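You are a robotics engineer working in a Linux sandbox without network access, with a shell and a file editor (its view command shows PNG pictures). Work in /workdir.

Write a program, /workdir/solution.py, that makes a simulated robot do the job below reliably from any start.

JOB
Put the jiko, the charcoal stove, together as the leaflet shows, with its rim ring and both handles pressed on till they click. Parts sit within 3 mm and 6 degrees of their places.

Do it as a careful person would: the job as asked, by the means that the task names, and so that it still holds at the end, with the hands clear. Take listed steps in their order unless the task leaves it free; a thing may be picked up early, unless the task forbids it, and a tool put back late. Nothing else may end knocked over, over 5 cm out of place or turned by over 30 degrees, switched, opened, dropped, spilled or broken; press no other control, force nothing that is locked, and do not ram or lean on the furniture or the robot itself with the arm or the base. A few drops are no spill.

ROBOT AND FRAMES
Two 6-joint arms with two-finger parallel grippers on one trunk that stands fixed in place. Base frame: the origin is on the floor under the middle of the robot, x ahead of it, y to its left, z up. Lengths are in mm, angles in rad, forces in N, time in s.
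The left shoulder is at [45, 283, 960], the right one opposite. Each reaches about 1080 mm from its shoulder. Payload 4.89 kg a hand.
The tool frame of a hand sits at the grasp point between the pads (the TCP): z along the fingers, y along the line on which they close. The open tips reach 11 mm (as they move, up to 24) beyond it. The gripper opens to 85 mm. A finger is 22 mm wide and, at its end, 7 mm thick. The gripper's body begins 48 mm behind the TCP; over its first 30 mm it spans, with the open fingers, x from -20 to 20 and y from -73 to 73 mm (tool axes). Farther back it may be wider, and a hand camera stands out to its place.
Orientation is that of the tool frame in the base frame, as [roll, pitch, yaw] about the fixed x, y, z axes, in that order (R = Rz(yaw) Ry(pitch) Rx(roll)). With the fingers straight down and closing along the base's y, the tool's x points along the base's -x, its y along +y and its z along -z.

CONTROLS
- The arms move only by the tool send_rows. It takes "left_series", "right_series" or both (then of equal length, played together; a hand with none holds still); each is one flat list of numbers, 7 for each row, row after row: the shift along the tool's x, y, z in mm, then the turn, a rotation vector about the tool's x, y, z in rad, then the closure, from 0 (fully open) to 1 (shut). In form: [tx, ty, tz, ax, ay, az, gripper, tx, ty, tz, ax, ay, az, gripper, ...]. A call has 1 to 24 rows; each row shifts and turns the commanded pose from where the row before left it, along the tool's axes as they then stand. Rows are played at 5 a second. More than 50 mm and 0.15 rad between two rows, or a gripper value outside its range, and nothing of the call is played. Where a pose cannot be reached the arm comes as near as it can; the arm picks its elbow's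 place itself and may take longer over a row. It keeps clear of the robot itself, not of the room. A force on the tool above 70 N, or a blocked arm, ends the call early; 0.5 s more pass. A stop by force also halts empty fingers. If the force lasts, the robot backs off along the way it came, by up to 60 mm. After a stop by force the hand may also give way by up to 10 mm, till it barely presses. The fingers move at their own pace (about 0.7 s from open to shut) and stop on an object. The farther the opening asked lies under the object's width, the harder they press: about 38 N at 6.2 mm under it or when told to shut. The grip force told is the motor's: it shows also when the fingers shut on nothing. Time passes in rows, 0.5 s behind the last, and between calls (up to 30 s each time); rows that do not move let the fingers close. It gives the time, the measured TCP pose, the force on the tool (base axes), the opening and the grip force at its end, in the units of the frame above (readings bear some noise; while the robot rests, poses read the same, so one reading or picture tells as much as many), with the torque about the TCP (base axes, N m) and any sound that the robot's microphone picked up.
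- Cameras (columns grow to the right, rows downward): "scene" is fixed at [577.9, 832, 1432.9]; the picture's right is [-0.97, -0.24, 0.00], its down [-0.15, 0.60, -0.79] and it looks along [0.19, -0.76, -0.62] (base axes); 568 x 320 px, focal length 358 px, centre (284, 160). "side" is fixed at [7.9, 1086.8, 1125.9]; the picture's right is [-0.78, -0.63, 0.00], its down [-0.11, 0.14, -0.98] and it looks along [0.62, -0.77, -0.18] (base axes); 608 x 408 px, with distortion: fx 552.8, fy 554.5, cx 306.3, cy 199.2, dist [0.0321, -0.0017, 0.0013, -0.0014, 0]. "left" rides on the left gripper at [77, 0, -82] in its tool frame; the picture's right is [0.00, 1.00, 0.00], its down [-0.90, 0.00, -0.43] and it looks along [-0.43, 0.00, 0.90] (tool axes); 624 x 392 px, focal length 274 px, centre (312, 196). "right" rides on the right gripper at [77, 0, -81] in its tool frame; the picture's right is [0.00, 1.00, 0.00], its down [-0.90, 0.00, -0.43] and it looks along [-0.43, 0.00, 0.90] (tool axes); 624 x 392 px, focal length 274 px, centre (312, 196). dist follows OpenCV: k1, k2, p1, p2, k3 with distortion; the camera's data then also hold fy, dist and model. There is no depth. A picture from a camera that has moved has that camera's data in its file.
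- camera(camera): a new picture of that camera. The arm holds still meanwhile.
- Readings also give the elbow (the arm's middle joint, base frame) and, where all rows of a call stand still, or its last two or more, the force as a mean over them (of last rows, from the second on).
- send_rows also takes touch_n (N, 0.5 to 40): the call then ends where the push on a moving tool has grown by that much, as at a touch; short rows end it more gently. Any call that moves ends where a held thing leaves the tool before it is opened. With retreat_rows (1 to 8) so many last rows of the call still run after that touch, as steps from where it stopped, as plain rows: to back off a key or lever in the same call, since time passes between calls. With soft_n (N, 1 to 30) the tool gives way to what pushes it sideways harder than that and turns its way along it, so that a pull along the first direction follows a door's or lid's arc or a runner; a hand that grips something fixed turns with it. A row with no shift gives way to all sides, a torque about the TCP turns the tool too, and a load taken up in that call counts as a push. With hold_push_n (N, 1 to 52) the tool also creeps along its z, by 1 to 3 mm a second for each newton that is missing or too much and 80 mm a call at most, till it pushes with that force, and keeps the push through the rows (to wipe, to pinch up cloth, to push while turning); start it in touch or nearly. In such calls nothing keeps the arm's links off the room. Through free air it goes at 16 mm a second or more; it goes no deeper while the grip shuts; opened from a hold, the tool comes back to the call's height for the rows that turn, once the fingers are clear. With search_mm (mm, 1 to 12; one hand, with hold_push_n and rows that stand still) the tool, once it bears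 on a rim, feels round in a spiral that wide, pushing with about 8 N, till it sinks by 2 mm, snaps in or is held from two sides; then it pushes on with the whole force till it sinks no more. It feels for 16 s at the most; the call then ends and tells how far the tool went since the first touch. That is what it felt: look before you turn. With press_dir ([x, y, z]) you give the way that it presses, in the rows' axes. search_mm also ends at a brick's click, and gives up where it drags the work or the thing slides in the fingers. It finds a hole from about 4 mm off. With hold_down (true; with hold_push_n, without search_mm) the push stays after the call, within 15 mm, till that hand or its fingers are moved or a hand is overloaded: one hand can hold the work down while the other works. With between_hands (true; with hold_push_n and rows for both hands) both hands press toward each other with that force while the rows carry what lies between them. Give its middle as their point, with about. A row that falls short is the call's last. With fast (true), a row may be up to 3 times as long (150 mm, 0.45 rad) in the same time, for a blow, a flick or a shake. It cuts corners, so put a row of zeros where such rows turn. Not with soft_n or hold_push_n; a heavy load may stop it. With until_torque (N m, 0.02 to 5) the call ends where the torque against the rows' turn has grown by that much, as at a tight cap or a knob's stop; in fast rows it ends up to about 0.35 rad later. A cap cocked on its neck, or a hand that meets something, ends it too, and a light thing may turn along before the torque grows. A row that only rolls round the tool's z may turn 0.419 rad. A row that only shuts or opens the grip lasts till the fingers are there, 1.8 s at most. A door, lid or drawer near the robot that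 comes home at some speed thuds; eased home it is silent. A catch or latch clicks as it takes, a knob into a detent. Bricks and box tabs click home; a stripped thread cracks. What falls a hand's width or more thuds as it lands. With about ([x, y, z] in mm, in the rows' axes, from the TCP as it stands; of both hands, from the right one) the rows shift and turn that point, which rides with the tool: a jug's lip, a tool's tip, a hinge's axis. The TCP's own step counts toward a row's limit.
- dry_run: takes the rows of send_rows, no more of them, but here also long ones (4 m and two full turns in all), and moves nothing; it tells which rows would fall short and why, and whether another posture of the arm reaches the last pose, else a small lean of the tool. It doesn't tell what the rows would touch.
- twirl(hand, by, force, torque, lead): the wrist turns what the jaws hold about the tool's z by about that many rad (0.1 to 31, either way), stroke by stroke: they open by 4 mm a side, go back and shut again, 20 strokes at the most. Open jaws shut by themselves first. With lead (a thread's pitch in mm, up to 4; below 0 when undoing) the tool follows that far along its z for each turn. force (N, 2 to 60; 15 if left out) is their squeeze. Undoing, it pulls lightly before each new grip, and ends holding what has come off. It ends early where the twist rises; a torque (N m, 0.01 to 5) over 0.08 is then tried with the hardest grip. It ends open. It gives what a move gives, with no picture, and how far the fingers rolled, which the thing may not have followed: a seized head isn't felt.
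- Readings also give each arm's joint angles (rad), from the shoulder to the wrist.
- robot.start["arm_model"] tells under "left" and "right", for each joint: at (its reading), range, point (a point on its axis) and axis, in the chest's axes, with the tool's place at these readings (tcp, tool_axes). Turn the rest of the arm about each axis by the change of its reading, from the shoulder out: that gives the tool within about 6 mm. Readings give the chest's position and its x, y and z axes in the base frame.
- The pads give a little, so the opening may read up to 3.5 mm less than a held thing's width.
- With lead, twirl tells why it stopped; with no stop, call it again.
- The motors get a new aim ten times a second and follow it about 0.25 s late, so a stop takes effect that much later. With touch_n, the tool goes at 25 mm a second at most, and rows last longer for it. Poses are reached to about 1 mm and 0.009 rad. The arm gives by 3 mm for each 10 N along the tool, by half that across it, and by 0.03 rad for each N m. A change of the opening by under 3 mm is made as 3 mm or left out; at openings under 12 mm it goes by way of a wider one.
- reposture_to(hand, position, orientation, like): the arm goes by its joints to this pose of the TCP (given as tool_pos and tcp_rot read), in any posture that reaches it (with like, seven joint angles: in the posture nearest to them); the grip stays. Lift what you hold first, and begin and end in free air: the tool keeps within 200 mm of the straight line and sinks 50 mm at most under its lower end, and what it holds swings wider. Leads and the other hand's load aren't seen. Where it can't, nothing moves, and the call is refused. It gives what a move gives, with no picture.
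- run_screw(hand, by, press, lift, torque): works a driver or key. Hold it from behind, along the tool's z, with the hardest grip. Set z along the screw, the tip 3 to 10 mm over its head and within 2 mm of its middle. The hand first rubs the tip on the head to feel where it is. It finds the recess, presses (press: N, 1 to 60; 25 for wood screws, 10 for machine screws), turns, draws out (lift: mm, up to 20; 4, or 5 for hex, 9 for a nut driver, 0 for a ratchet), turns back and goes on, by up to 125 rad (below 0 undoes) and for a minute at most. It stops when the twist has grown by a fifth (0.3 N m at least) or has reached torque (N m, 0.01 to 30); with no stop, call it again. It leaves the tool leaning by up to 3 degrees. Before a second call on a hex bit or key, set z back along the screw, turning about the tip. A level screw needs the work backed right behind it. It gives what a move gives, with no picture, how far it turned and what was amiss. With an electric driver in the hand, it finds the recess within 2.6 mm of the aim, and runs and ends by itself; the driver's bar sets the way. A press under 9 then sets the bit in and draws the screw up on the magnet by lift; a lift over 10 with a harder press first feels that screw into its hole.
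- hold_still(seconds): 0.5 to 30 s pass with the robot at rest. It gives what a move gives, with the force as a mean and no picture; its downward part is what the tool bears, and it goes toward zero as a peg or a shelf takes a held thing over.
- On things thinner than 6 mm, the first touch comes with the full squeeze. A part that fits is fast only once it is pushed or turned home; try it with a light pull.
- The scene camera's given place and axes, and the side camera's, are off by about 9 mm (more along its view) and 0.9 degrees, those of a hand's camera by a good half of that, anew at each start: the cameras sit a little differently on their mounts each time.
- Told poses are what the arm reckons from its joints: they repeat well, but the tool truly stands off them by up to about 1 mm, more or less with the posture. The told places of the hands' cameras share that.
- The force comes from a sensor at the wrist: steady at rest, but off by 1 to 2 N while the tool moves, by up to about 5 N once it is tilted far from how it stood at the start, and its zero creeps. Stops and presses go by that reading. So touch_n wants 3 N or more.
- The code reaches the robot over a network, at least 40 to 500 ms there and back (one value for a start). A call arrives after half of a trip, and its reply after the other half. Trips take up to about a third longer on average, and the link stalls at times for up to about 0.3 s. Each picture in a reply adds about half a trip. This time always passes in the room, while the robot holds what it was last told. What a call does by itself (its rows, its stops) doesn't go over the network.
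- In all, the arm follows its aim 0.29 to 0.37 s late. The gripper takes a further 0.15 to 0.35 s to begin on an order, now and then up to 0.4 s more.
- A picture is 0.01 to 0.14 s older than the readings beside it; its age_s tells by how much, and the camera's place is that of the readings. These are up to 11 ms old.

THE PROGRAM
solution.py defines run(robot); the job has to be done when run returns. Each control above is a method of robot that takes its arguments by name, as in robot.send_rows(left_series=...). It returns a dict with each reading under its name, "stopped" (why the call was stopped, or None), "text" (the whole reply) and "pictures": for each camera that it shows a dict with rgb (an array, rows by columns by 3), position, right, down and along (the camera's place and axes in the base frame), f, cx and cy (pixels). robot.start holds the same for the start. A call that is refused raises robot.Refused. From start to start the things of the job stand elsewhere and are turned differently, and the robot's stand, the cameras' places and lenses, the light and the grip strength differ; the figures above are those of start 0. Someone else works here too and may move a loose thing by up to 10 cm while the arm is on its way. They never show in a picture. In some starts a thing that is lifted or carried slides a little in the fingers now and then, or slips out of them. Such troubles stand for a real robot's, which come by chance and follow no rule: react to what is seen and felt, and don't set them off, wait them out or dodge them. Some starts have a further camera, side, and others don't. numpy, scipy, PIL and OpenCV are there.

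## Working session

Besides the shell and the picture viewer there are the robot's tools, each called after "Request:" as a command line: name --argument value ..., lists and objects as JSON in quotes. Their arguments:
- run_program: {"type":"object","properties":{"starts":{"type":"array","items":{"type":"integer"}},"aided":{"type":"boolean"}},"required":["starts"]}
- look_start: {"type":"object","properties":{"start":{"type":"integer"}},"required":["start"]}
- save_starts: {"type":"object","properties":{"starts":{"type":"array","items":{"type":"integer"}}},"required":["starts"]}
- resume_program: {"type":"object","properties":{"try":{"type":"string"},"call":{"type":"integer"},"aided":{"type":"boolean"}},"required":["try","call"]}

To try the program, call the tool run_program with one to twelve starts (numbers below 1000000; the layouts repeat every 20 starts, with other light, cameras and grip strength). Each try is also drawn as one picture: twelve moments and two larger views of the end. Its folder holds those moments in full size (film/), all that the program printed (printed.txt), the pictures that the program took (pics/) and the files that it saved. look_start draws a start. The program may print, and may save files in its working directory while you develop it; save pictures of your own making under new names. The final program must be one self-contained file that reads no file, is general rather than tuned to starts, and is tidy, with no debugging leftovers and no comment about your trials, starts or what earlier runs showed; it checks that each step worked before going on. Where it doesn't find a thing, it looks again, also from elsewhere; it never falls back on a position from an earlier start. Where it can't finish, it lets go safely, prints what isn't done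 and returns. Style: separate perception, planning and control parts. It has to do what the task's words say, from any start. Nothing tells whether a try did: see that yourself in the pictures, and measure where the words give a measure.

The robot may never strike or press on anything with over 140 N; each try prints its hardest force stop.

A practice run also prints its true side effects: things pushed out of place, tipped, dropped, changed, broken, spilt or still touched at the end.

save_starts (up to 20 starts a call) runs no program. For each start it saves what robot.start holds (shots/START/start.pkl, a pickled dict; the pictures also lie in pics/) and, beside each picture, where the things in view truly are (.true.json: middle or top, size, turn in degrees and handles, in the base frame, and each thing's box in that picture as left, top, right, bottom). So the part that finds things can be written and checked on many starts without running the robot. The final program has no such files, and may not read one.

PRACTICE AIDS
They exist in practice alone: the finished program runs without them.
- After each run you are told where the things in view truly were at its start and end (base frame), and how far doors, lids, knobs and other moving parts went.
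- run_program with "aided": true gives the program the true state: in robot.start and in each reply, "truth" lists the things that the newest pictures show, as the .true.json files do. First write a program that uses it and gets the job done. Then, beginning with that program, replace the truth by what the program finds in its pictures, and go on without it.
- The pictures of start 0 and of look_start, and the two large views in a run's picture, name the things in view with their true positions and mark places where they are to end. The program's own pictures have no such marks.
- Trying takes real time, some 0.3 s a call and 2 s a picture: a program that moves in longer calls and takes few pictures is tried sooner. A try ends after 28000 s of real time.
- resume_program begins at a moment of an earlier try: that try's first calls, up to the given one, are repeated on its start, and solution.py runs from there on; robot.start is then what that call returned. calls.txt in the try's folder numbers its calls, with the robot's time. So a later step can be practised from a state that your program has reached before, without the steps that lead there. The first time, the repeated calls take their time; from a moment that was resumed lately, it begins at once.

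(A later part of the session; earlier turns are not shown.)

View /workdir/m.png

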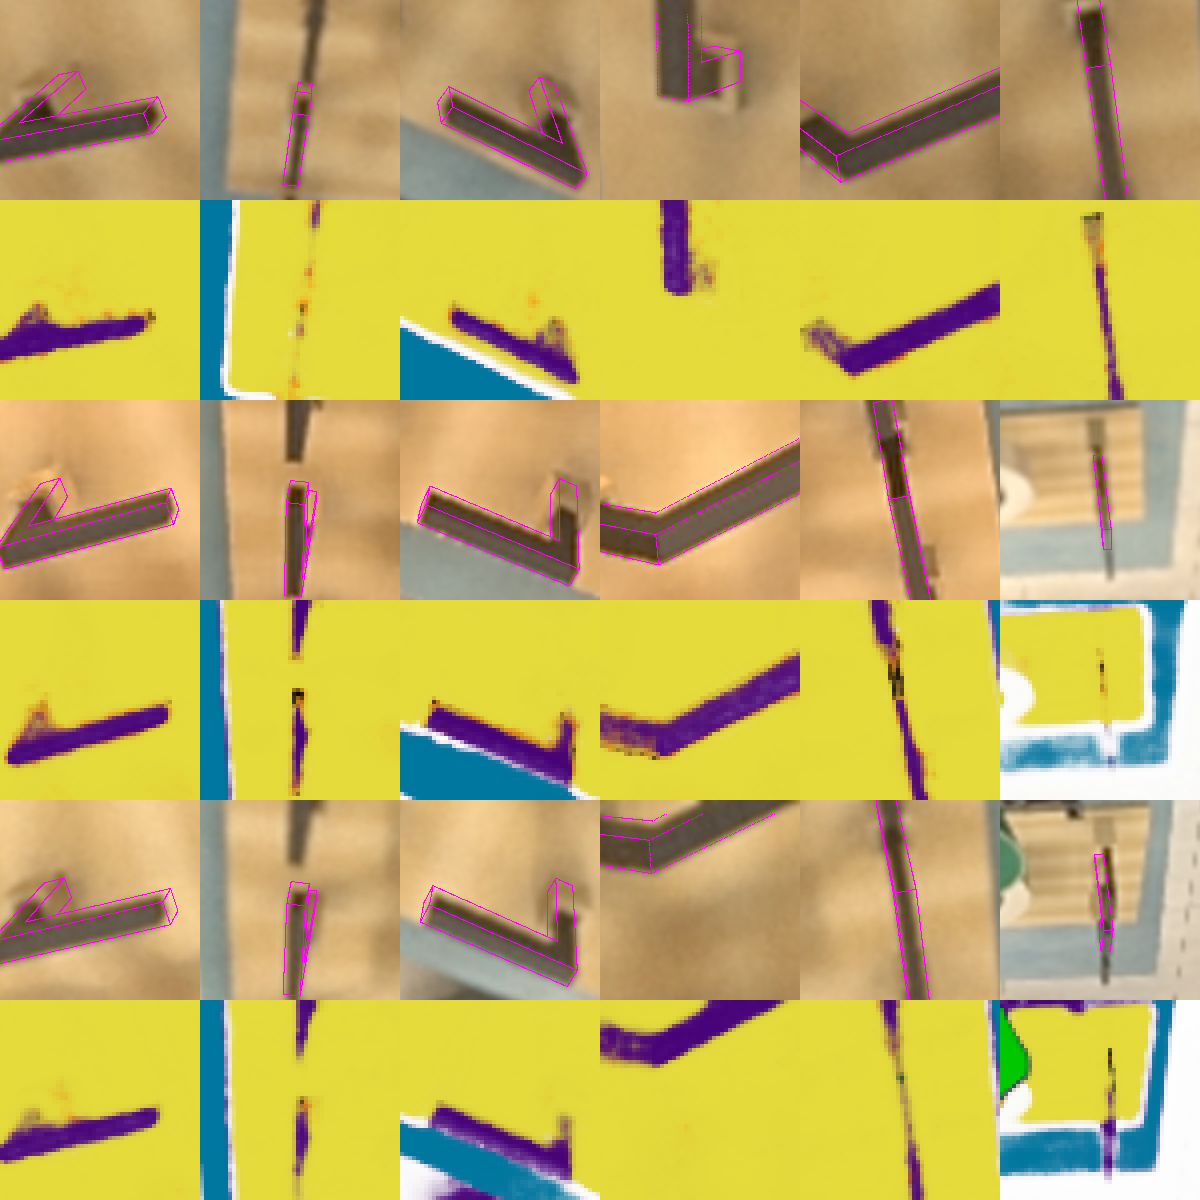

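```bash
cd /workdir && ls && wc -l src/* && cp -r src bak/src_d && cat src/00_header.py src/10_geometry.py src/30_parts.py
```

```text
__pycache__
bak
dev
leaf0_big.png
leaf1_big.png
m.png
m1.png
m2.png
mk.sh
ov.py
ov0.png
ov1.png
pics
runs
shots
solution.py
src
start0
t1.png
t2.png
t3.png
t4.png
t5.png
t6.png
    27 src/00_header.py
   335 src/10_geometry.py
   145 src/20_robot_model.py
   217 src/30_parts.py
   401 src/40_perception.py
   166 src/45_world.py
   435 src/50_planning.py
   111 src/60_control.py
   400 src/70_job.py
  2237 total
"""Puts the jiko together: ash pan, clay liner, grate, rim ring, three pot rests, two handles.

The parts are found and measured with the two hand cameras by fitting their shapes to the
pictures. Each part is gripped, measured again in the hand together with the stove's body,
eased into its place by touch and then checked by eye.

Sections: geometry, the robot, the parts, perception, planning, control, the job.
Lengths are in mm, forces in N; angles are in degrees unless they are joint angles.
"""
import copy
import functools
import itertools
import operator

import cv2
import numpy as np
from scipy.linalg import block_diag
from scipy.spatial.distance import cdist
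from scipy.spatial.transform import Rotation

first = operator.itemgetter(0)


class Setback(Exception):
    """An attempt did not work out; the step may be tried again."""


# =====================================================================================
# Geometry: poses (4 x 4 matrices, mm) and solids
# =====================================================================================

X, Y, Z = np.eye(3)


def unit(v):
    v = np.asarray(v, float)
    return v / np.maximum(np.linalg.norm(v, axis=-1, keepdims=True), 1e-12)


def pose(position=(0, 0, 0), rotation=None):
    t = np.eye(4)
    t[:3, 3] = position
    if rotation is not None:
        t[:3, :3] = rotation
    return t


def shift(x=0.0, y=0.0, z=0.0):
    return pose((x, y, z))


def turn(axis, degrees):
    return pose(rotation=cv2.Rodrigues(unit(axis) * np.radians(degrees))[0])


def twist(v):
    """The pose of a shift (mm) and a rotation vector (rad), given as six numbers."""
    return pose(v[:3], cv2.Rodrigues(np.asarray(v[3:], float))[0])


def untwist(t):
    return np.r_[t[:3, 3], Rotation.from_matrix(t[:3, :3]).as_rotvec()]


def frame(position, z, x):
    """The pose with this z axis whose x axis is as near to x as it can be."""
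    z = unit(z)
    x = unit(np.asarray(x, float) - z * np.dot(x, z))
    return pose(position, np.column_stack([x, np.cross(z, x), z]))


def inv(t):
    return pose(-t[:3, :3].T @ t[:3, 3], t[:3, :3].T)


def about(point, change):
    return pose(point) @ change @ pose(-np.asarray(point, float))


def apply(t, points):
    return np.asarray(points, float) @ t[:3, :3].T + t[:3, 3]


def apply_each(poses, points):
    """The points as each of several poses puts them: an array poses by points by 3."""
    return points @ poses[:, :3, :3].transpose(0, 2, 1) + poses[:, None, :3, 3]


def heading(degrees):
    return np.array([np.cos(np.radians(degrees)), np.sin(np.radians(degrees)), 0.0])


def bearing(v):
    return np.degrees(np.arctan2(v[1], v[0]))


def wrap(degrees):
    return (degrees + 180.0) % 360.0 - 180.0


def angle_between(a, b):
    return np.degrees(np.arccos(np.clip(np.dot(unit(a), unit(b)), -1, 1)))


def gap(a, b):
    """How far two poses are apart: (mm, degrees)."""
    d = untwist(inv(a) @ b)
    return np.linalg.norm(d[:3]), np.degrees(np.linalg.norm(d[3:]))


def blend(a, b, s):
    return a @ twist(untwist(inv(a) @ b) * s)


def along_line(a, b, spacing):
    n = max(1, int(np.linalg.norm(b - a) / spacing + 0.4))
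    points = a + np.outer((np.arange(n) + 0.5) / n, b - a)
    return points, np.tile(unit(b - a), (n, 1))


def within(centres, radii, points):
    """For each ball that holds some of the points: its number and theirs."""
    inside = cdist(np.reshape(centres, (-1, 3)), points, "sqeuclidean") < np.square(radii)[:, None]
    return [(i, np.flatnonzero(inside[i])) for i in np.flatnonzero(inside.any(axis=1))]


class Solid:
    """A solid made from a plane outline (one or more closed loops), placed in its part."""

    def __init__(self, loops, place, tint):
        loops = [np.asarray(loop, float) for loop in loops]
        self.a = np.concatenate(loops)
        self.b = np.concatenate([np.roll(loop, -1, axis=0) for loop in loops])
        self.place = np.eye(4) if place is None else place
        self.back = inv(self.place)
        self.tint = tint

    def moved(self, by):
        other = copy.copy(self)
        other.place = by @ self.place
        other.back = inv(other.place)
        return other

    def encloses(self, q):
        a, b = self.a, self.b
        rise = np.where(b[:, 1] == a[:, 1], 1e-9, b[:, 1] - a[:, 1])
        spans = (a[:, 1] > q[:, 1:]) != (b[:, 1] > q[:, 1:])
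        left = q[:, :1] < a[:, 0] + (q[:, 1:] - a[:, 1]) * (b[:, 0] - a[:, 0]) / rise
        return (spans & left).sum(axis=1) % 2 == 1

    def outline_distance(self, q):
        side = self.b - self.a
        offset = q[:, None] - self.a
        s = np.clip((offset * side).sum(axis=2) / (side * side).sum(axis=1), 0, 1)
        d = np.sqrt(((offset - s[..., None] * side) ** 2).sum(axis=2).min(axis=1))
        return np.where(self.encloses(q), -d, d)

    def outline_points(self, spacing):
        """Points along the outline and its outward normals there."""
        points, tangents = map(np.concatenate, zip(*(along_line(a, b, spacing) for a, b in zip(self.a, self.b))))
        normals = tangents[:, ::-1] * [1, -1]
        normals[self.encloses(points + 0.02 * normals)] *= -1
        return points, normals


class Prism(Solid):
    """An outline in x, y drawn out along z."""

    def __init__(self, loops, z0, z1, place=None, tint=None):
        super().__init__(loops, place, tint)
        self.z0, self.z1 = z0, z1
        self.low, self.high = np.r_[self.a.min(axis=0), z0], np.r_[self.a.max(axis=0), z1]

    def edges(self, eye, spacing):
        return self.creases(spacing)

    @functools.lru_cache(maxsize=1000)
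    def creases(self, spacing):
        lines = []
        for a, b in zip(self.a, self.b):
            lines += [(np.r_[a, z], np.r_[b, z]) for z in (self.z0, self.z1)]
            lines.append((np.r_[a, self.z0], np.r_[a, self.z1]))
        return [tuple(map(np.concatenate, zip(*(along_line(a, b, spacing) for a, b in lines))))]

    def skin(self, spacing):
        rim, normals = self.outline_points(spacing)
        xs, ys, zs = (along_line(self.low, self.high, spacing * np.linalg.norm(self.high - self.low) / size)[0][:, i]
                      for i, size in enumerate(self.high - self.low))
        cap = np.array(list(itertools.product(xs, ys)))
        cap = cap[self.encloses(cap)]
        sides = [(np.insert(rim, 2, z, axis=1), np.insert(normals, 2, 0, axis=1)) for z in zs]
        return sides + [(np.insert(cap, 2, z, axis=1), np.tile(n, (len(cap), 1))) for z, n in ((self.z0, -Z), (self.z1, Z))]

    def first_hit(self, eye, rays):
        side, offset = self.b - self.a, self.a - eye[:2]
        det = rays[:, :1] * side[:, 1] - rays[:, 1:2] * side[:, 0]
        det = np.where(np.abs(det) < 1e-12, 1e-12, det)
        t = (offset[:, 0] * side[:, 1] - offset[:, 1] * side[:, 0]) / det
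        s = (offset[:, 0] * rays[:, 1:2] - offset[:, 1] * rays[:, :1]) / det
        z = eye[2] + t * rays[:, 2:]
        nearest = np.where((t > 0) & (s >= 0) & (s <= 1) & (z >= self.z0) & (z <= self.z1), t, np.inf).min(axis=1)
        for level in (self.z0, self.z1):
            t = (level - eye[2]) / np.where(np.abs(rays[:, 2]) < 1e-12, 1e-12, rays[:, 2])
            hit = (t > 0) & self.encloses(eye[:2] + t[:, None] * rays[:, :2])
            nearest = np.minimum(nearest, np.where(hit, t, np.inf))
        return nearest

    def distance(self, p):
        d = self.outline_distance(p[:, :2])
        h = np.maximum(self.z0 - p[:, 2], p[:, 2] - self.z1)
        return np.minimum(np.maximum(d, h), 0) + np.hypot(np.maximum(d, 0), np.maximum(h, 0))


class Lathe(Solid):
    """An outline in radius, z turned about z."""

    def __init__(self, profile, place=None, tint=None):
        super().__init__([profile], place, tint)
        radius = self.a[:, 0].max()
        self.low = np.array([-radius, -radius, self.a[:, 1].min()])
        self.high = np.array([radius, radius, self.a[:, 1].max()])

    def edges(self, eye, spacing):
        found = []
        for (r0, z0), (r1, z1) in zip(self.a, self.b):
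            if r0 <= 0:
                continue
            phi = np.linspace(0, 2 * np.pi, max(8, int(2 * np.pi * r0 / spacing)), endpoint=False)
            c, s = np.cos(phi), np.sin(phi)
            found.append((np.column_stack([r0 * c, r0 * s, np.full_like(c, z0)]), np.column_stack([-s, c, 0 * c])))
            if r1 > 0 and abs(z1 - z0) > 3:
                grazing = (r0 + (r1 - r0) * (eye[2] - z0) / (z1 - z0)) / max(np.hypot(eye[0], eye[1]), 1e-9)
                if abs(grazing) < 1:
                    for sign in (-1, 1):
                        out = heading(bearing(eye) + sign * np.degrees(np.arccos(grazing)))
                        found.append(along_line(out * r0 + Z * z0, out * r1 + Z * z1, spacing))
        return found

    def skin(self, spacing):
        found = []
        for (r, z), (outward, upward) in zip(*self.outline_points(spacing)):
            if r >= 0:
                phi = np.linspace(0, 2 * np.pi, max(1, round(2 * np.pi * r / spacing)), endpoint=False)
                out = np.column_stack([np.cos(phi), np.sin(phi), 0 * phi])
                found.append((r * out + z * Z, outward * out + upward * Z))
        return found

    def first_hit(self, eye, rays):
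        nearest = np.full(len(rays), np.inf)
        flat = rays[:, 0] ** 2 + rays[:, 1] ** 2
        mixed = rays[:, :2] @ eye[:2]
        start = eye[:2] @ eye[:2]
        for (r0, z0), (r1, z1) in zip(self.a, self.b):
            if abs(z1 - z0) < 1e-6:
                t = (z0 - eye[2]) / np.where(np.abs(rays[:, 2]) < 1e-12, 1e-12, rays[:, 2])
                r2 = flat * t * t + 2 * mixed * t + start
                hit = (t > 0) & (r2 >= min(r0, r1) ** 2) & (r2 <= max(r0, r1) ** 2)
                nearest = np.minimum(nearest, np.where(hit, t, np.inf))
            elif r0 + r1 > 0:
                slope = (r1 - r0) / (z1 - z0)
                r, dr = r0 + slope * (eye[2] - z0), slope * rays[:, 2]
                qa, qb, qc = flat - dr * dr, mixed - r * dr, start - r * r
                qa = np.where(np.abs(qa) < 1e-12, 1e-12, qa)
                square = qb * qb - qa * qc
                for sign in (-1, 1):
                    t = (-qb + sign * np.sqrt(np.maximum(square, 0))) / qa
                    z = eye[2] + t * rays[:, 2]
                    hit = (square > 1e-3 * np.abs(qa)) & (t > 0) & (z >= min(z0, z1)) & (z <= max(z0, z1))
                    nearest = np.minimum(nearest, np.where(hit, t, np.inf))
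        return nearest

    def distance(self, p):
        return self.outline_distance(np.column_stack([np.hypot(p[:, 0], p[:, 1]), p[:, 2]]))


def rectangle(x0, x1, y0, y1):
    return [(x0, y0), (x1, y0), (x1, y1), (x0, y1)]


def centred(width, length):
    return rectangle(-width / 2, width / 2, -length / 2, length / 2)


def box(x0, x1, y0, y1, z0, z1, place=None, tint=None):
    return Prism([rectangle(x0, x1, y0, y1)], z0, z1, place, tint)


def rod(radius, z0, z1, place=None, tint=None):
    return Lathe([(-radius, z0), (radius, z0), (radius, z1), (-radius, z1)], place, tint)


def sleeve(outer, inner, z0, z1, place=None, tint=None):
    return Prism([centred(*outer), centred(*inner)], z0, z1, place, tint)


def strip(a, b, thickness):
    """The outline of a bar from one plane point to another."""
    along = unit(np.subtract(b, a)) * thickness / 2
    across = along[::-1] * [1, -1]
    return [a - along + across, b + along + across, b + along - across, a - along - across]


class Shape:
    """A rigid thing: a union of solids."""

    def __init__(self, *solids):
        self.solids = solids
        corners = np.array([apply(s.place, list(itertools.product(*zip(s.low, s.high)))) for s in solids])
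        self.centres, self.radii = corners.mean(axis=1), np.linalg.norm(corners[:, 0] - corners[:, -1], axis=1) / 2
        self.low, self.high = corners.min(axis=(0, 1)), corners.max(axis=(0, 1))
        self.middle = (self.low + self.high) / 2
        self.radius = np.linalg.norm(self.high - self.low) / 2

    def edges(self, eye, spacing):
        """Points and directions of all creases and of the outline as seen from the eye."""
        points, tangents = [], []
        for solid in self.solids:
            for p, t in solid.edges(apply(solid.back, eye), spacing):
                points.append(apply(solid.place, p))
                tangents.append(t @ solid.place[:3, :3].T)
        return np.concatenate(points), np.concatenate(tangents)

    @functools.lru_cache(maxsize=200)
    def skin(self, spacing):
        """Points all over the surface, the normals there and the solids that they lie on."""
        points, normals, which = [], [], []
        for i, solid in enumerate(self.solids):
            for p, n in solid.skin(spacing):
                points.append(apply(solid.place, p))
                normals.append(n @ solid.place[:3, :3].T)
                which.append(np.full(len(p), i))
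        points, normals, which = map(np.concatenate, (points, normals, which))
        outside = self.distance(points + 0.3 * normals) > 0
        return points[outside], normals[outside], which[outside]

    def cast(self, eye, rays):
        """For unit rays from the eye: the distance to the first hit and the solid hit (-1: none)."""
        nearest, which = np.full(len(rays), np.inf), np.full(len(rays), -1)
        for i, solid in enumerate(self.solids):
            start, local = apply(solid.back, eye), rays @ solid.place[:3, :3]
            to_middle = (solid.low + solid.high) / 2 - start
            near = np.flatnonzero(to_middle @ to_middle - (local @ to_middle) ** 2
                                  <= ((solid.high - solid.low) ** 2).sum() / 4)
            if len(near):
                t = solid.first_hit(start, local[near])
                nearer = t < nearest[near]
                nearest[near[nearer]], which[near[nearer]] = t[nearer], i
        return nearest, which

    def distance(self, points, far=30.0):
        """Signed distance of points from the surface; `far` for all that are farther away."""
        d = np.full(len(points), far)
        for i, near in within(self.centres, self.radii + far, points):
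            solid = self.solids[i]
            p = apply(solid.back, points[near])
            close = ((p > solid.low - far) & (p < solid.high + far)).all(axis=1)
            if close.any():
                d[near[close]] = np.minimum(d[near[close]], solid.distance(p[close]))
        return d



# =====================================================================================
# The parts: their shapes, their places on the stove and the ways to grip them
# =====================================================================================

# The body's frame: on its axis at table level, the mouth toward -y, the handles along x.
REST_SOCKETS = [turn(Z, azimuth) @ shift(111.0) for azimuth in (90, 210, 330)]
HANDLE_SOCKETS = [turn(Z, azimuth) @ shift(128.2) for azimuth in (0, 180)]
STANDING = turn(X, 90)  # stands an outline in x, y up into x, z
BOARD_THICKNESS = 9.0

BODY_SHAPE = Shape(
    Lathe([(0, 0), (95, 0), (70, 59.5), (93, 118), (90, 118), (67, 59.5), (0, 59.5)], tint="green"),
    Prism([rectangle(-30, 30, 0, 40), rectangle(-27.1, 27.1, 4.6, 37.5)], 70, 105, STANDING, "green"),
    box(-26.6, 26.6, -33.7, 33.7, 59.4, 59.6),
    *[sleeve((14.6, 14.6), (10.4, 10.4), 84.8, 107.7, place, "black") for place in REST_SOCKETS],
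    *[box(-29, -7.3, -3.9, 3.9, 88, 99, place, "black") for place in REST_SOCKETS],
    *[sleeve((10.8, 26.6), (6.4, 23), 71.8, 94.7, place, "black") for place in HANDLE_SOCKETS],
    *[box(-51, -5.4, -3.9, 3.9, 76.3, 87.4, place, "black") for place in HANDLE_SOCKETS])
PAN_SHAPE = Shape(
    Prism([rectangle(-26, 26, 0, 131), rectangle(-24, 24, 0.01, 130.9)], 0.5, 27.8, tint="mirror"),
    Prism([[(-26, 131), (26, 131), (23.3, 137), (-23.3, 137)]], 3, 25.5, tint="mirror"),
    box(-24, 24, 0, 131, 0.5, 3, tint="steel"),
    box(-32.6, 32.6, -2.4, 0, 0, 38, tint="black"),
    box(-6.9, 6.9, -30, -2.4, 8, 30.6, tint="wood"))
LINER_SHAPE = Shape(Lathe([(75.3, 75), (87.5, 75), (64, 0), (40, 0), (40, 11.6), (55.7, 11.6)], tint="clay"))
GRATE_SHAPE = Shape(Lathe([(0, 0), (53, 0), (53, 5.7), (7, 5.7), (7, 30), (0, 30)], tint="black"))
RING_SHAPE = Shape(Lathe([(73.5, 28), (97.5, 28), (97.5, 0), (94.5, 0), (94.5, 25), (73.5, 25)], tint="steel"))
REST_SHAPE = Shape(Prism([[(-4, 0), (4, 0), (4, 65), (-56, 65), (-56, 50.6), (-4, 50.6)]], -4, 4, STANDING, "black"))
HANDLE_SHAPE = Shape(
    rod(10, -39.5, 39.5, STANDING, "wood"),
    box(-3.9, 3.9, -13.1, 13.1, -30, -9, tint="steel"),
    box(-1.7, 1.7, -10.3, 10.3, -52, -30, tint="steel"))
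HANDLE_STANDS = [shift(x, -105, BOARD_THICKNESS) for x in (30, 95)]
REST_STANDS = [shift(x, -120, BOARD_THICKNESS) for x in (-57, 30, 117)]
LINER_BOARD_SHAPE = Shape(box(-140, 140, -160, 160, 0, BOARD_THICKNESS, tint="board"),
                          *[sleeve((13, 30), (6.4, 23), 0, 24, place, "board") for place in HANDLE_STANDS])
RIM_BOARD_SHAPE = Shape(box(-135, 135, -160, 160, 0, BOARD_THICKNESS, tint="board"),
                        *[sleeve((17, 17), (10.4, 10.4), 0, 24, place, "board") for place in REST_STANDS])

STANDOFF = 60.0  # how far before a grip the hand stops for a last look
CLOSE_ENOUGH = (2.4, 4.5)  # mm and degrees between a part and its place


class Grip:
    """A way to hold a part or, with no width, to press on it with the shut finger tips.

    contact: a frame between the pads, turned like the tool; beyond: how far the tips reach past it;
    cost: how much worse it is than the best grip; for_seating: whether the part may be put in place so.
    """

    def __init__(self, contact, width, beyond, cost, for_seating):
        self.point, self.width, self.cost, self.for_seating = contact[:3, 3], width, cost, for_seating
        self.tool = contact @ shift(z=beyond - finger_reach(width))  # in the part's frame
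        self.opening = min(width + 16, FULL_OPENING) if width else 0.0

    def is_filled(self, width):
        """Whether shut fingers that read this width can still hold the part."""
        return width > self.width - min(4.5, 0.8 * self.width)

    def approach(self):
        """Tool poses in the part's frame, from the grip back to where the hand stands off."""
        return self.tool @ np.array([shift(z=-back) for back in (0, 14, 32, STANDOFF)])


def grips(point, fingers, closing, width, beyond, leans, cost=0.0, for_seating=True, places=(np.eye(4),)):
    """Grips at a point, repeated at each of the places, leaning about the closing line, the camera on either side."""
    contact = frame(point, fingers, np.cross(closing, fingers))
    return [Grip(place @ contact @ turn(Y, lean) @ turn(Z, flip), width, beyond, cost + min(abs(lean), 60) / 40, for_seating)
            for place in places for lean in leans for flip in (0, 180)]


def around(axis, step, start=0, end=360):
    return [turn(axis, degrees) for degrees in np.arange(start, end, step)]


ANY_LEAN = range(-180, 180, 15)
SOME_LEAN = (0, -15, 15, -30, 30)
BODY_GRIPS = [
    *grips((87.5, 0, 107.8), (-0.366, 0, -0.93), (0.93, 0, -0.366), 3, 11, SOME_LEAN, places=around(Z, 10)),
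    *grips((0, 0, 83), -Z, Y, 26.6, 7, range(-75, 76, 15), 2, places=HANDLE_SOCKETS)]
PAN_GRIPS = [
    *grips((0, -18, 19), -Z, X, 14, 8, ANY_LEAN),
    *grips((0, -18, 18), Y, Z, 21.5, 5, range(-90, 91, 15), 2, False),
    *grips((0, 0, 14), -Z, X, 51.6, 7, ANY_LEAN, 0, False, [shift(y=45), shift(y=90)]),
    *grips((0, 0, 14), Y, Z, 26, 20, (-90, 90), 2, False, [shift(y=60)])]
LINER_GRIPS = [
    *grips((77.2, 0, 61.6), (-0.299, 0, -0.954), (0.954, 0, -0.299), 14, 15, SOME_LEAN, places=around(Z, 20)),
    *grips((53.5, 0, 5), Z, X, 28, 6, SOME_LEAN, 2, False, around(Z, 30))]
GRATE_GRIPS = [
    *grips((0, 0, 19), -Z, Y, 14, 8, (0, -12, 12, -24, 24), places=around(Z, 30)),
    *grips((42, 0, 2.85), -X, Z, 5.7, 11, SOME_LEAN, 2, False, around(Z, 30))]
RING_GRIPS = [
    *grips((85.5, 0, 24), -Z, X, 24, 6, (0, -12, 12, -24, 24), places=around(Z, 20)),
    *grips((96, 0, 8), Z, X, 3, 12, SOME_LEAN, 2, False, around(Z, 30))]
REST_GRIPS = [
    *grips((-1, 0, 56), -Z, Y, 8, 9, ANY_LEAN),
    *grips((-7, 0, 59), -Z, Y, 8, 6, ANY_LEAN, 0.5),
    *grips((-42, 0, 58), -Z, Y, 8, 6, ANY_LEAN, 2, False),
    *grips((0, 0, 14), -Z, Y, 8, 6, ANY_LEAN, 2, False),
    *grips((0, 0, 57.8), X, Z, 14.4, 2.5, (-90, 90), 1, False, [shift(-22), shift(-44)]),
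    *grips((0, 0, 0), Z, X, 8, 2.5, (-90, 90), 1, False, [shift(z=12), shift(z=32)])]
HANDLE_GRIPS = [
    *grips((0, 0, 0), -Z, Y, 79, 3, ANY_LEAN, 1),
    *[grip for along in (0, -12, 12, -27, 27) for roll in range(-180, 180, 15)
      for grip in grips((0, along, 0), -Z, X, 20, 7.5, SOME_LEAN + (-45, 45), abs(along) / 10 + min(abs(roll), 45) / 30,
                        abs(roll) <= 30, [turn(Y, roll)])],
    *grips((0, 0, -24), -Z, Y, 26, 3.5, (-105, -90, -75, 75, 90, 105), 0, False)]
RING_PRESSES = grips((85.5, 0, 28), -Z, Y, 0, 0, (0, -12, 12, -24, 24), places=[
    place @ about((85.5, 0, 28), turn(X, sway)) for place in around(Z, 15) for sway in (0, -15, 15)])
HANDLE_PRESSES = grips((0, 0, 10), -Z, X, 0, 0, (0, -10, 10, -20, 20), places=around(Z, 45))


class Kind:
    """What is known of a sort of thing.

    resting: the ways it can lie, each kept as a pose over the surface that bears it;
    turns: changes of pose that only its smaller features give away; twins: those that only its edges do;
    is_round: whether turning it about its z changes nothing; tilt: how far it may lean out of a way of lying;
    stands: for a board, the kinds that may stand in its holders, and their poses there.
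    """

    def __init__(self, name, shape, resting, ways_to_grip=(), turns=(), twins=(), is_round=False, tilt=10.0, stands=()):
        self.name, self.shape, self.grips, self.stands = name, shape, ways_to_grip, stands
        self.turns, self.twins, self.is_round, self.tilt = turns, twins, is_round, tilt
        self.resting = [shift(z=-apply(way, shape.skin(4)[0])[:, 2].min()) @ way for way in resting]


UPRIGHT, OVER = np.eye(4), turn(X, 180)
BODY = Kind("body", BODY_SHAPE, [UPRIGHT], BODY_GRIPS, turns=around(Z, 10, 10), twins=around(Z, 60, 60), tilt=0.3)
PAN = Kind("ash pan", PAN_SHAPE, around(Y, 90), PAN_GRIPS, turns=[about((0, 68, 14), turn(Z, 180))],
           twins=[about((0, 68, 15), change) for change in around(Y, 90, 90)])
LINER = Kind("clay liner", LINER_SHAPE, [UPRIGHT, OVER, turn(X, 72.5)], LINER_GRIPS, is_round=True)
GRATE = Kind("grate", GRATE_SHAPE, [UPRIGHT, turn(X, 152)], GRATE_GRIPS, twins=[about((0, 0, 3), OVER)], is_round=True)
RING = Kind("rim ring", RING_SHAPE, [UPRIGHT, OVER], RING_GRIPS, twins=[about((0, 0, 14), OVER)], is_round=True)
REST = Kind("pot rest", REST_SHAPE, [UPRIGHT, turn(X, 90), turn(X, -90)], REST_GRIPS,
            twins=[about((-26, 0, 58), turn(Z, 180)), about((-1, 0, 60), turn((1, 0, 1), 180))])
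HANDLE = Kind("handle", HANDLE_SHAPE, [turn(X, 54), *(turn(Y, a) for a in (0, 35, 81, 100))], HANDLE_GRIPS, turns=around(Y, 15, 15))
PARTS = (LINER, GRATE, RING, PAN, REST, HANDLE)
BOARDS = [
    Kind("liner board", LINER_BOARD_SHAPE, [UPRIGHT], tilt=0.3, stands=[(HANDLE, p @ shift(z=54)) for p in HANDLE_STANDS]),
    Kind("rim board", RIM_BOARD_SHAPE, [UPRIGHT], tilt=0.3, stands=[(REST, p) for p in REST_STANDS])]


class Seat:
    """A part's place on the stove.

    poses: the part's poses there, all equally right, in the body's frame; way: the direction in which it goes in;
    entry: how far before its place its tip (a point of the part) meets the opening;
    short: how far before its place the fingers may have to let go of it; lift: how high it goes in over its place;
    hover: how high over the entry it is clear of the stove; play: for a part that is guided by a socket, how far
    it can turn there about each axis; presses: ways to press it till it clicks, and hands: how many that takes.
    """

    def __init__(self, kind, poses, entry, tip, way=-Z, short=0.0, lift=0.0, hover=45.0, play=None, presses=(), hands=0, which=""):
        self.name = f"{which} {kind.name}".strip()
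        self.kind, self.poses, self.entry, self.tip, self.way = kind, np.array(poses), entry, np.array(tip, float), way
        self.short, self.lift, self.hover, self.play, self.presses, self.hands = short, lift, hover, play, presses, hands

    def before(self, distance, above=0.0):
        """The shift from the place back along the way in."""
        return pose((self.lift + above) * Z - distance * self.way)

    def stations(self):
        """The shifts at which the part passes on its way in: high over the entry, before it, half in and let go."""
        return np.array([self.before(self.entry + 10, self.hover), self.before(self.entry + 10),
                         self.before((self.entry + self.short) / 2), self.before(self.short)])

    def holds(self, relative):
        """Whether a part at this pose in the body's frame counts as in its place."""
        return bool(np.all(np.less_equal(self.error(relative), CLOSE_ENOUGH)))

    def error(self, relative):
        """How far (mm, degrees) a pose in the body's frame is from this place."""
        middle = self.kind.shape.middle
        if self.kind.is_round:
            degrees = angle_between(relative[:3, 2], Z)
        else:
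            degrees = min(gap(relative, place)[1] for place in self.poses)
        return np.linalg.norm(apply(relative, middle) - apply(self.poses[0], middle)), degrees

    def depth(self, relative):
        """How far a part at this pose in the body's frame reaches into the opening; zero if it lies beside it."""
        offset = apply(relative, self.tip) - apply(self.poses[0], self.tip)
        along = offset @ self.way
        return max(self.entry + along, 0.0) if np.linalg.norm(offset - along * self.way) < 10 and along < 10 else 0.0


SEATS = [  # in the leaflet's order
    Seat(PAN, [shift(0, -105, 5.4)], 137, (0, 137, 25), way=Y, lift=1.5, hover=120.0, play=(0.4, 0.5, 0.4)),
    Seat(LINER, shift(z=59.5) @ around(Z, 15), 40, (0, 0, 12), short=17),
    Seat(GRATE, shift(z=71.4) @ around(Z, 15), 25, (0, 0, 6)),
    Seat(RING, shift(z=110) @ around(Z, 15), 8, (0, 0, 28), short=6, presses=RING_PRESSES, hands=2),
    *[Seat(REST, [socket @ shift(z=87.3)], 20.5, (0, 0, 0), play=(2, 2, 4), which=which)
      for socket, which in zip(REST_SOCKETS, ("back", "left", "right"))],
    *[Seat(HANDLE, socket @ shift(z=124.7) @ around(Z, 180), 22, (0, 0, -52), short=3, hover=55.0, play=(2, 2, 3),
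           presses=HANDLE_PRESSES, hands=1, which=which) for socket, which in zip(HANDLE_SOCKETS, ("right", "left"))]]


class Thing:
    """One thing of some kind, where it is believed to be."""

    def __init__(self, kind, place):
        self.kind, self.pose = kind, place
        self.seat = None  # set once it is on the stove
        self.clicked = False
        self.lost = False  # whether the last pictures failed to show it
        self.tries = 0  # how often a hand has gone for it

    @property
    def middle(self):
        return apply(self.pose, self.kind.shape.middle)

    def points(self, count=40):
        points = self.kind.shape.skin(self.kind.shape.radius / 9)[0]
        return apply(self.pose, points[::max(1, len(points) // count)])
```

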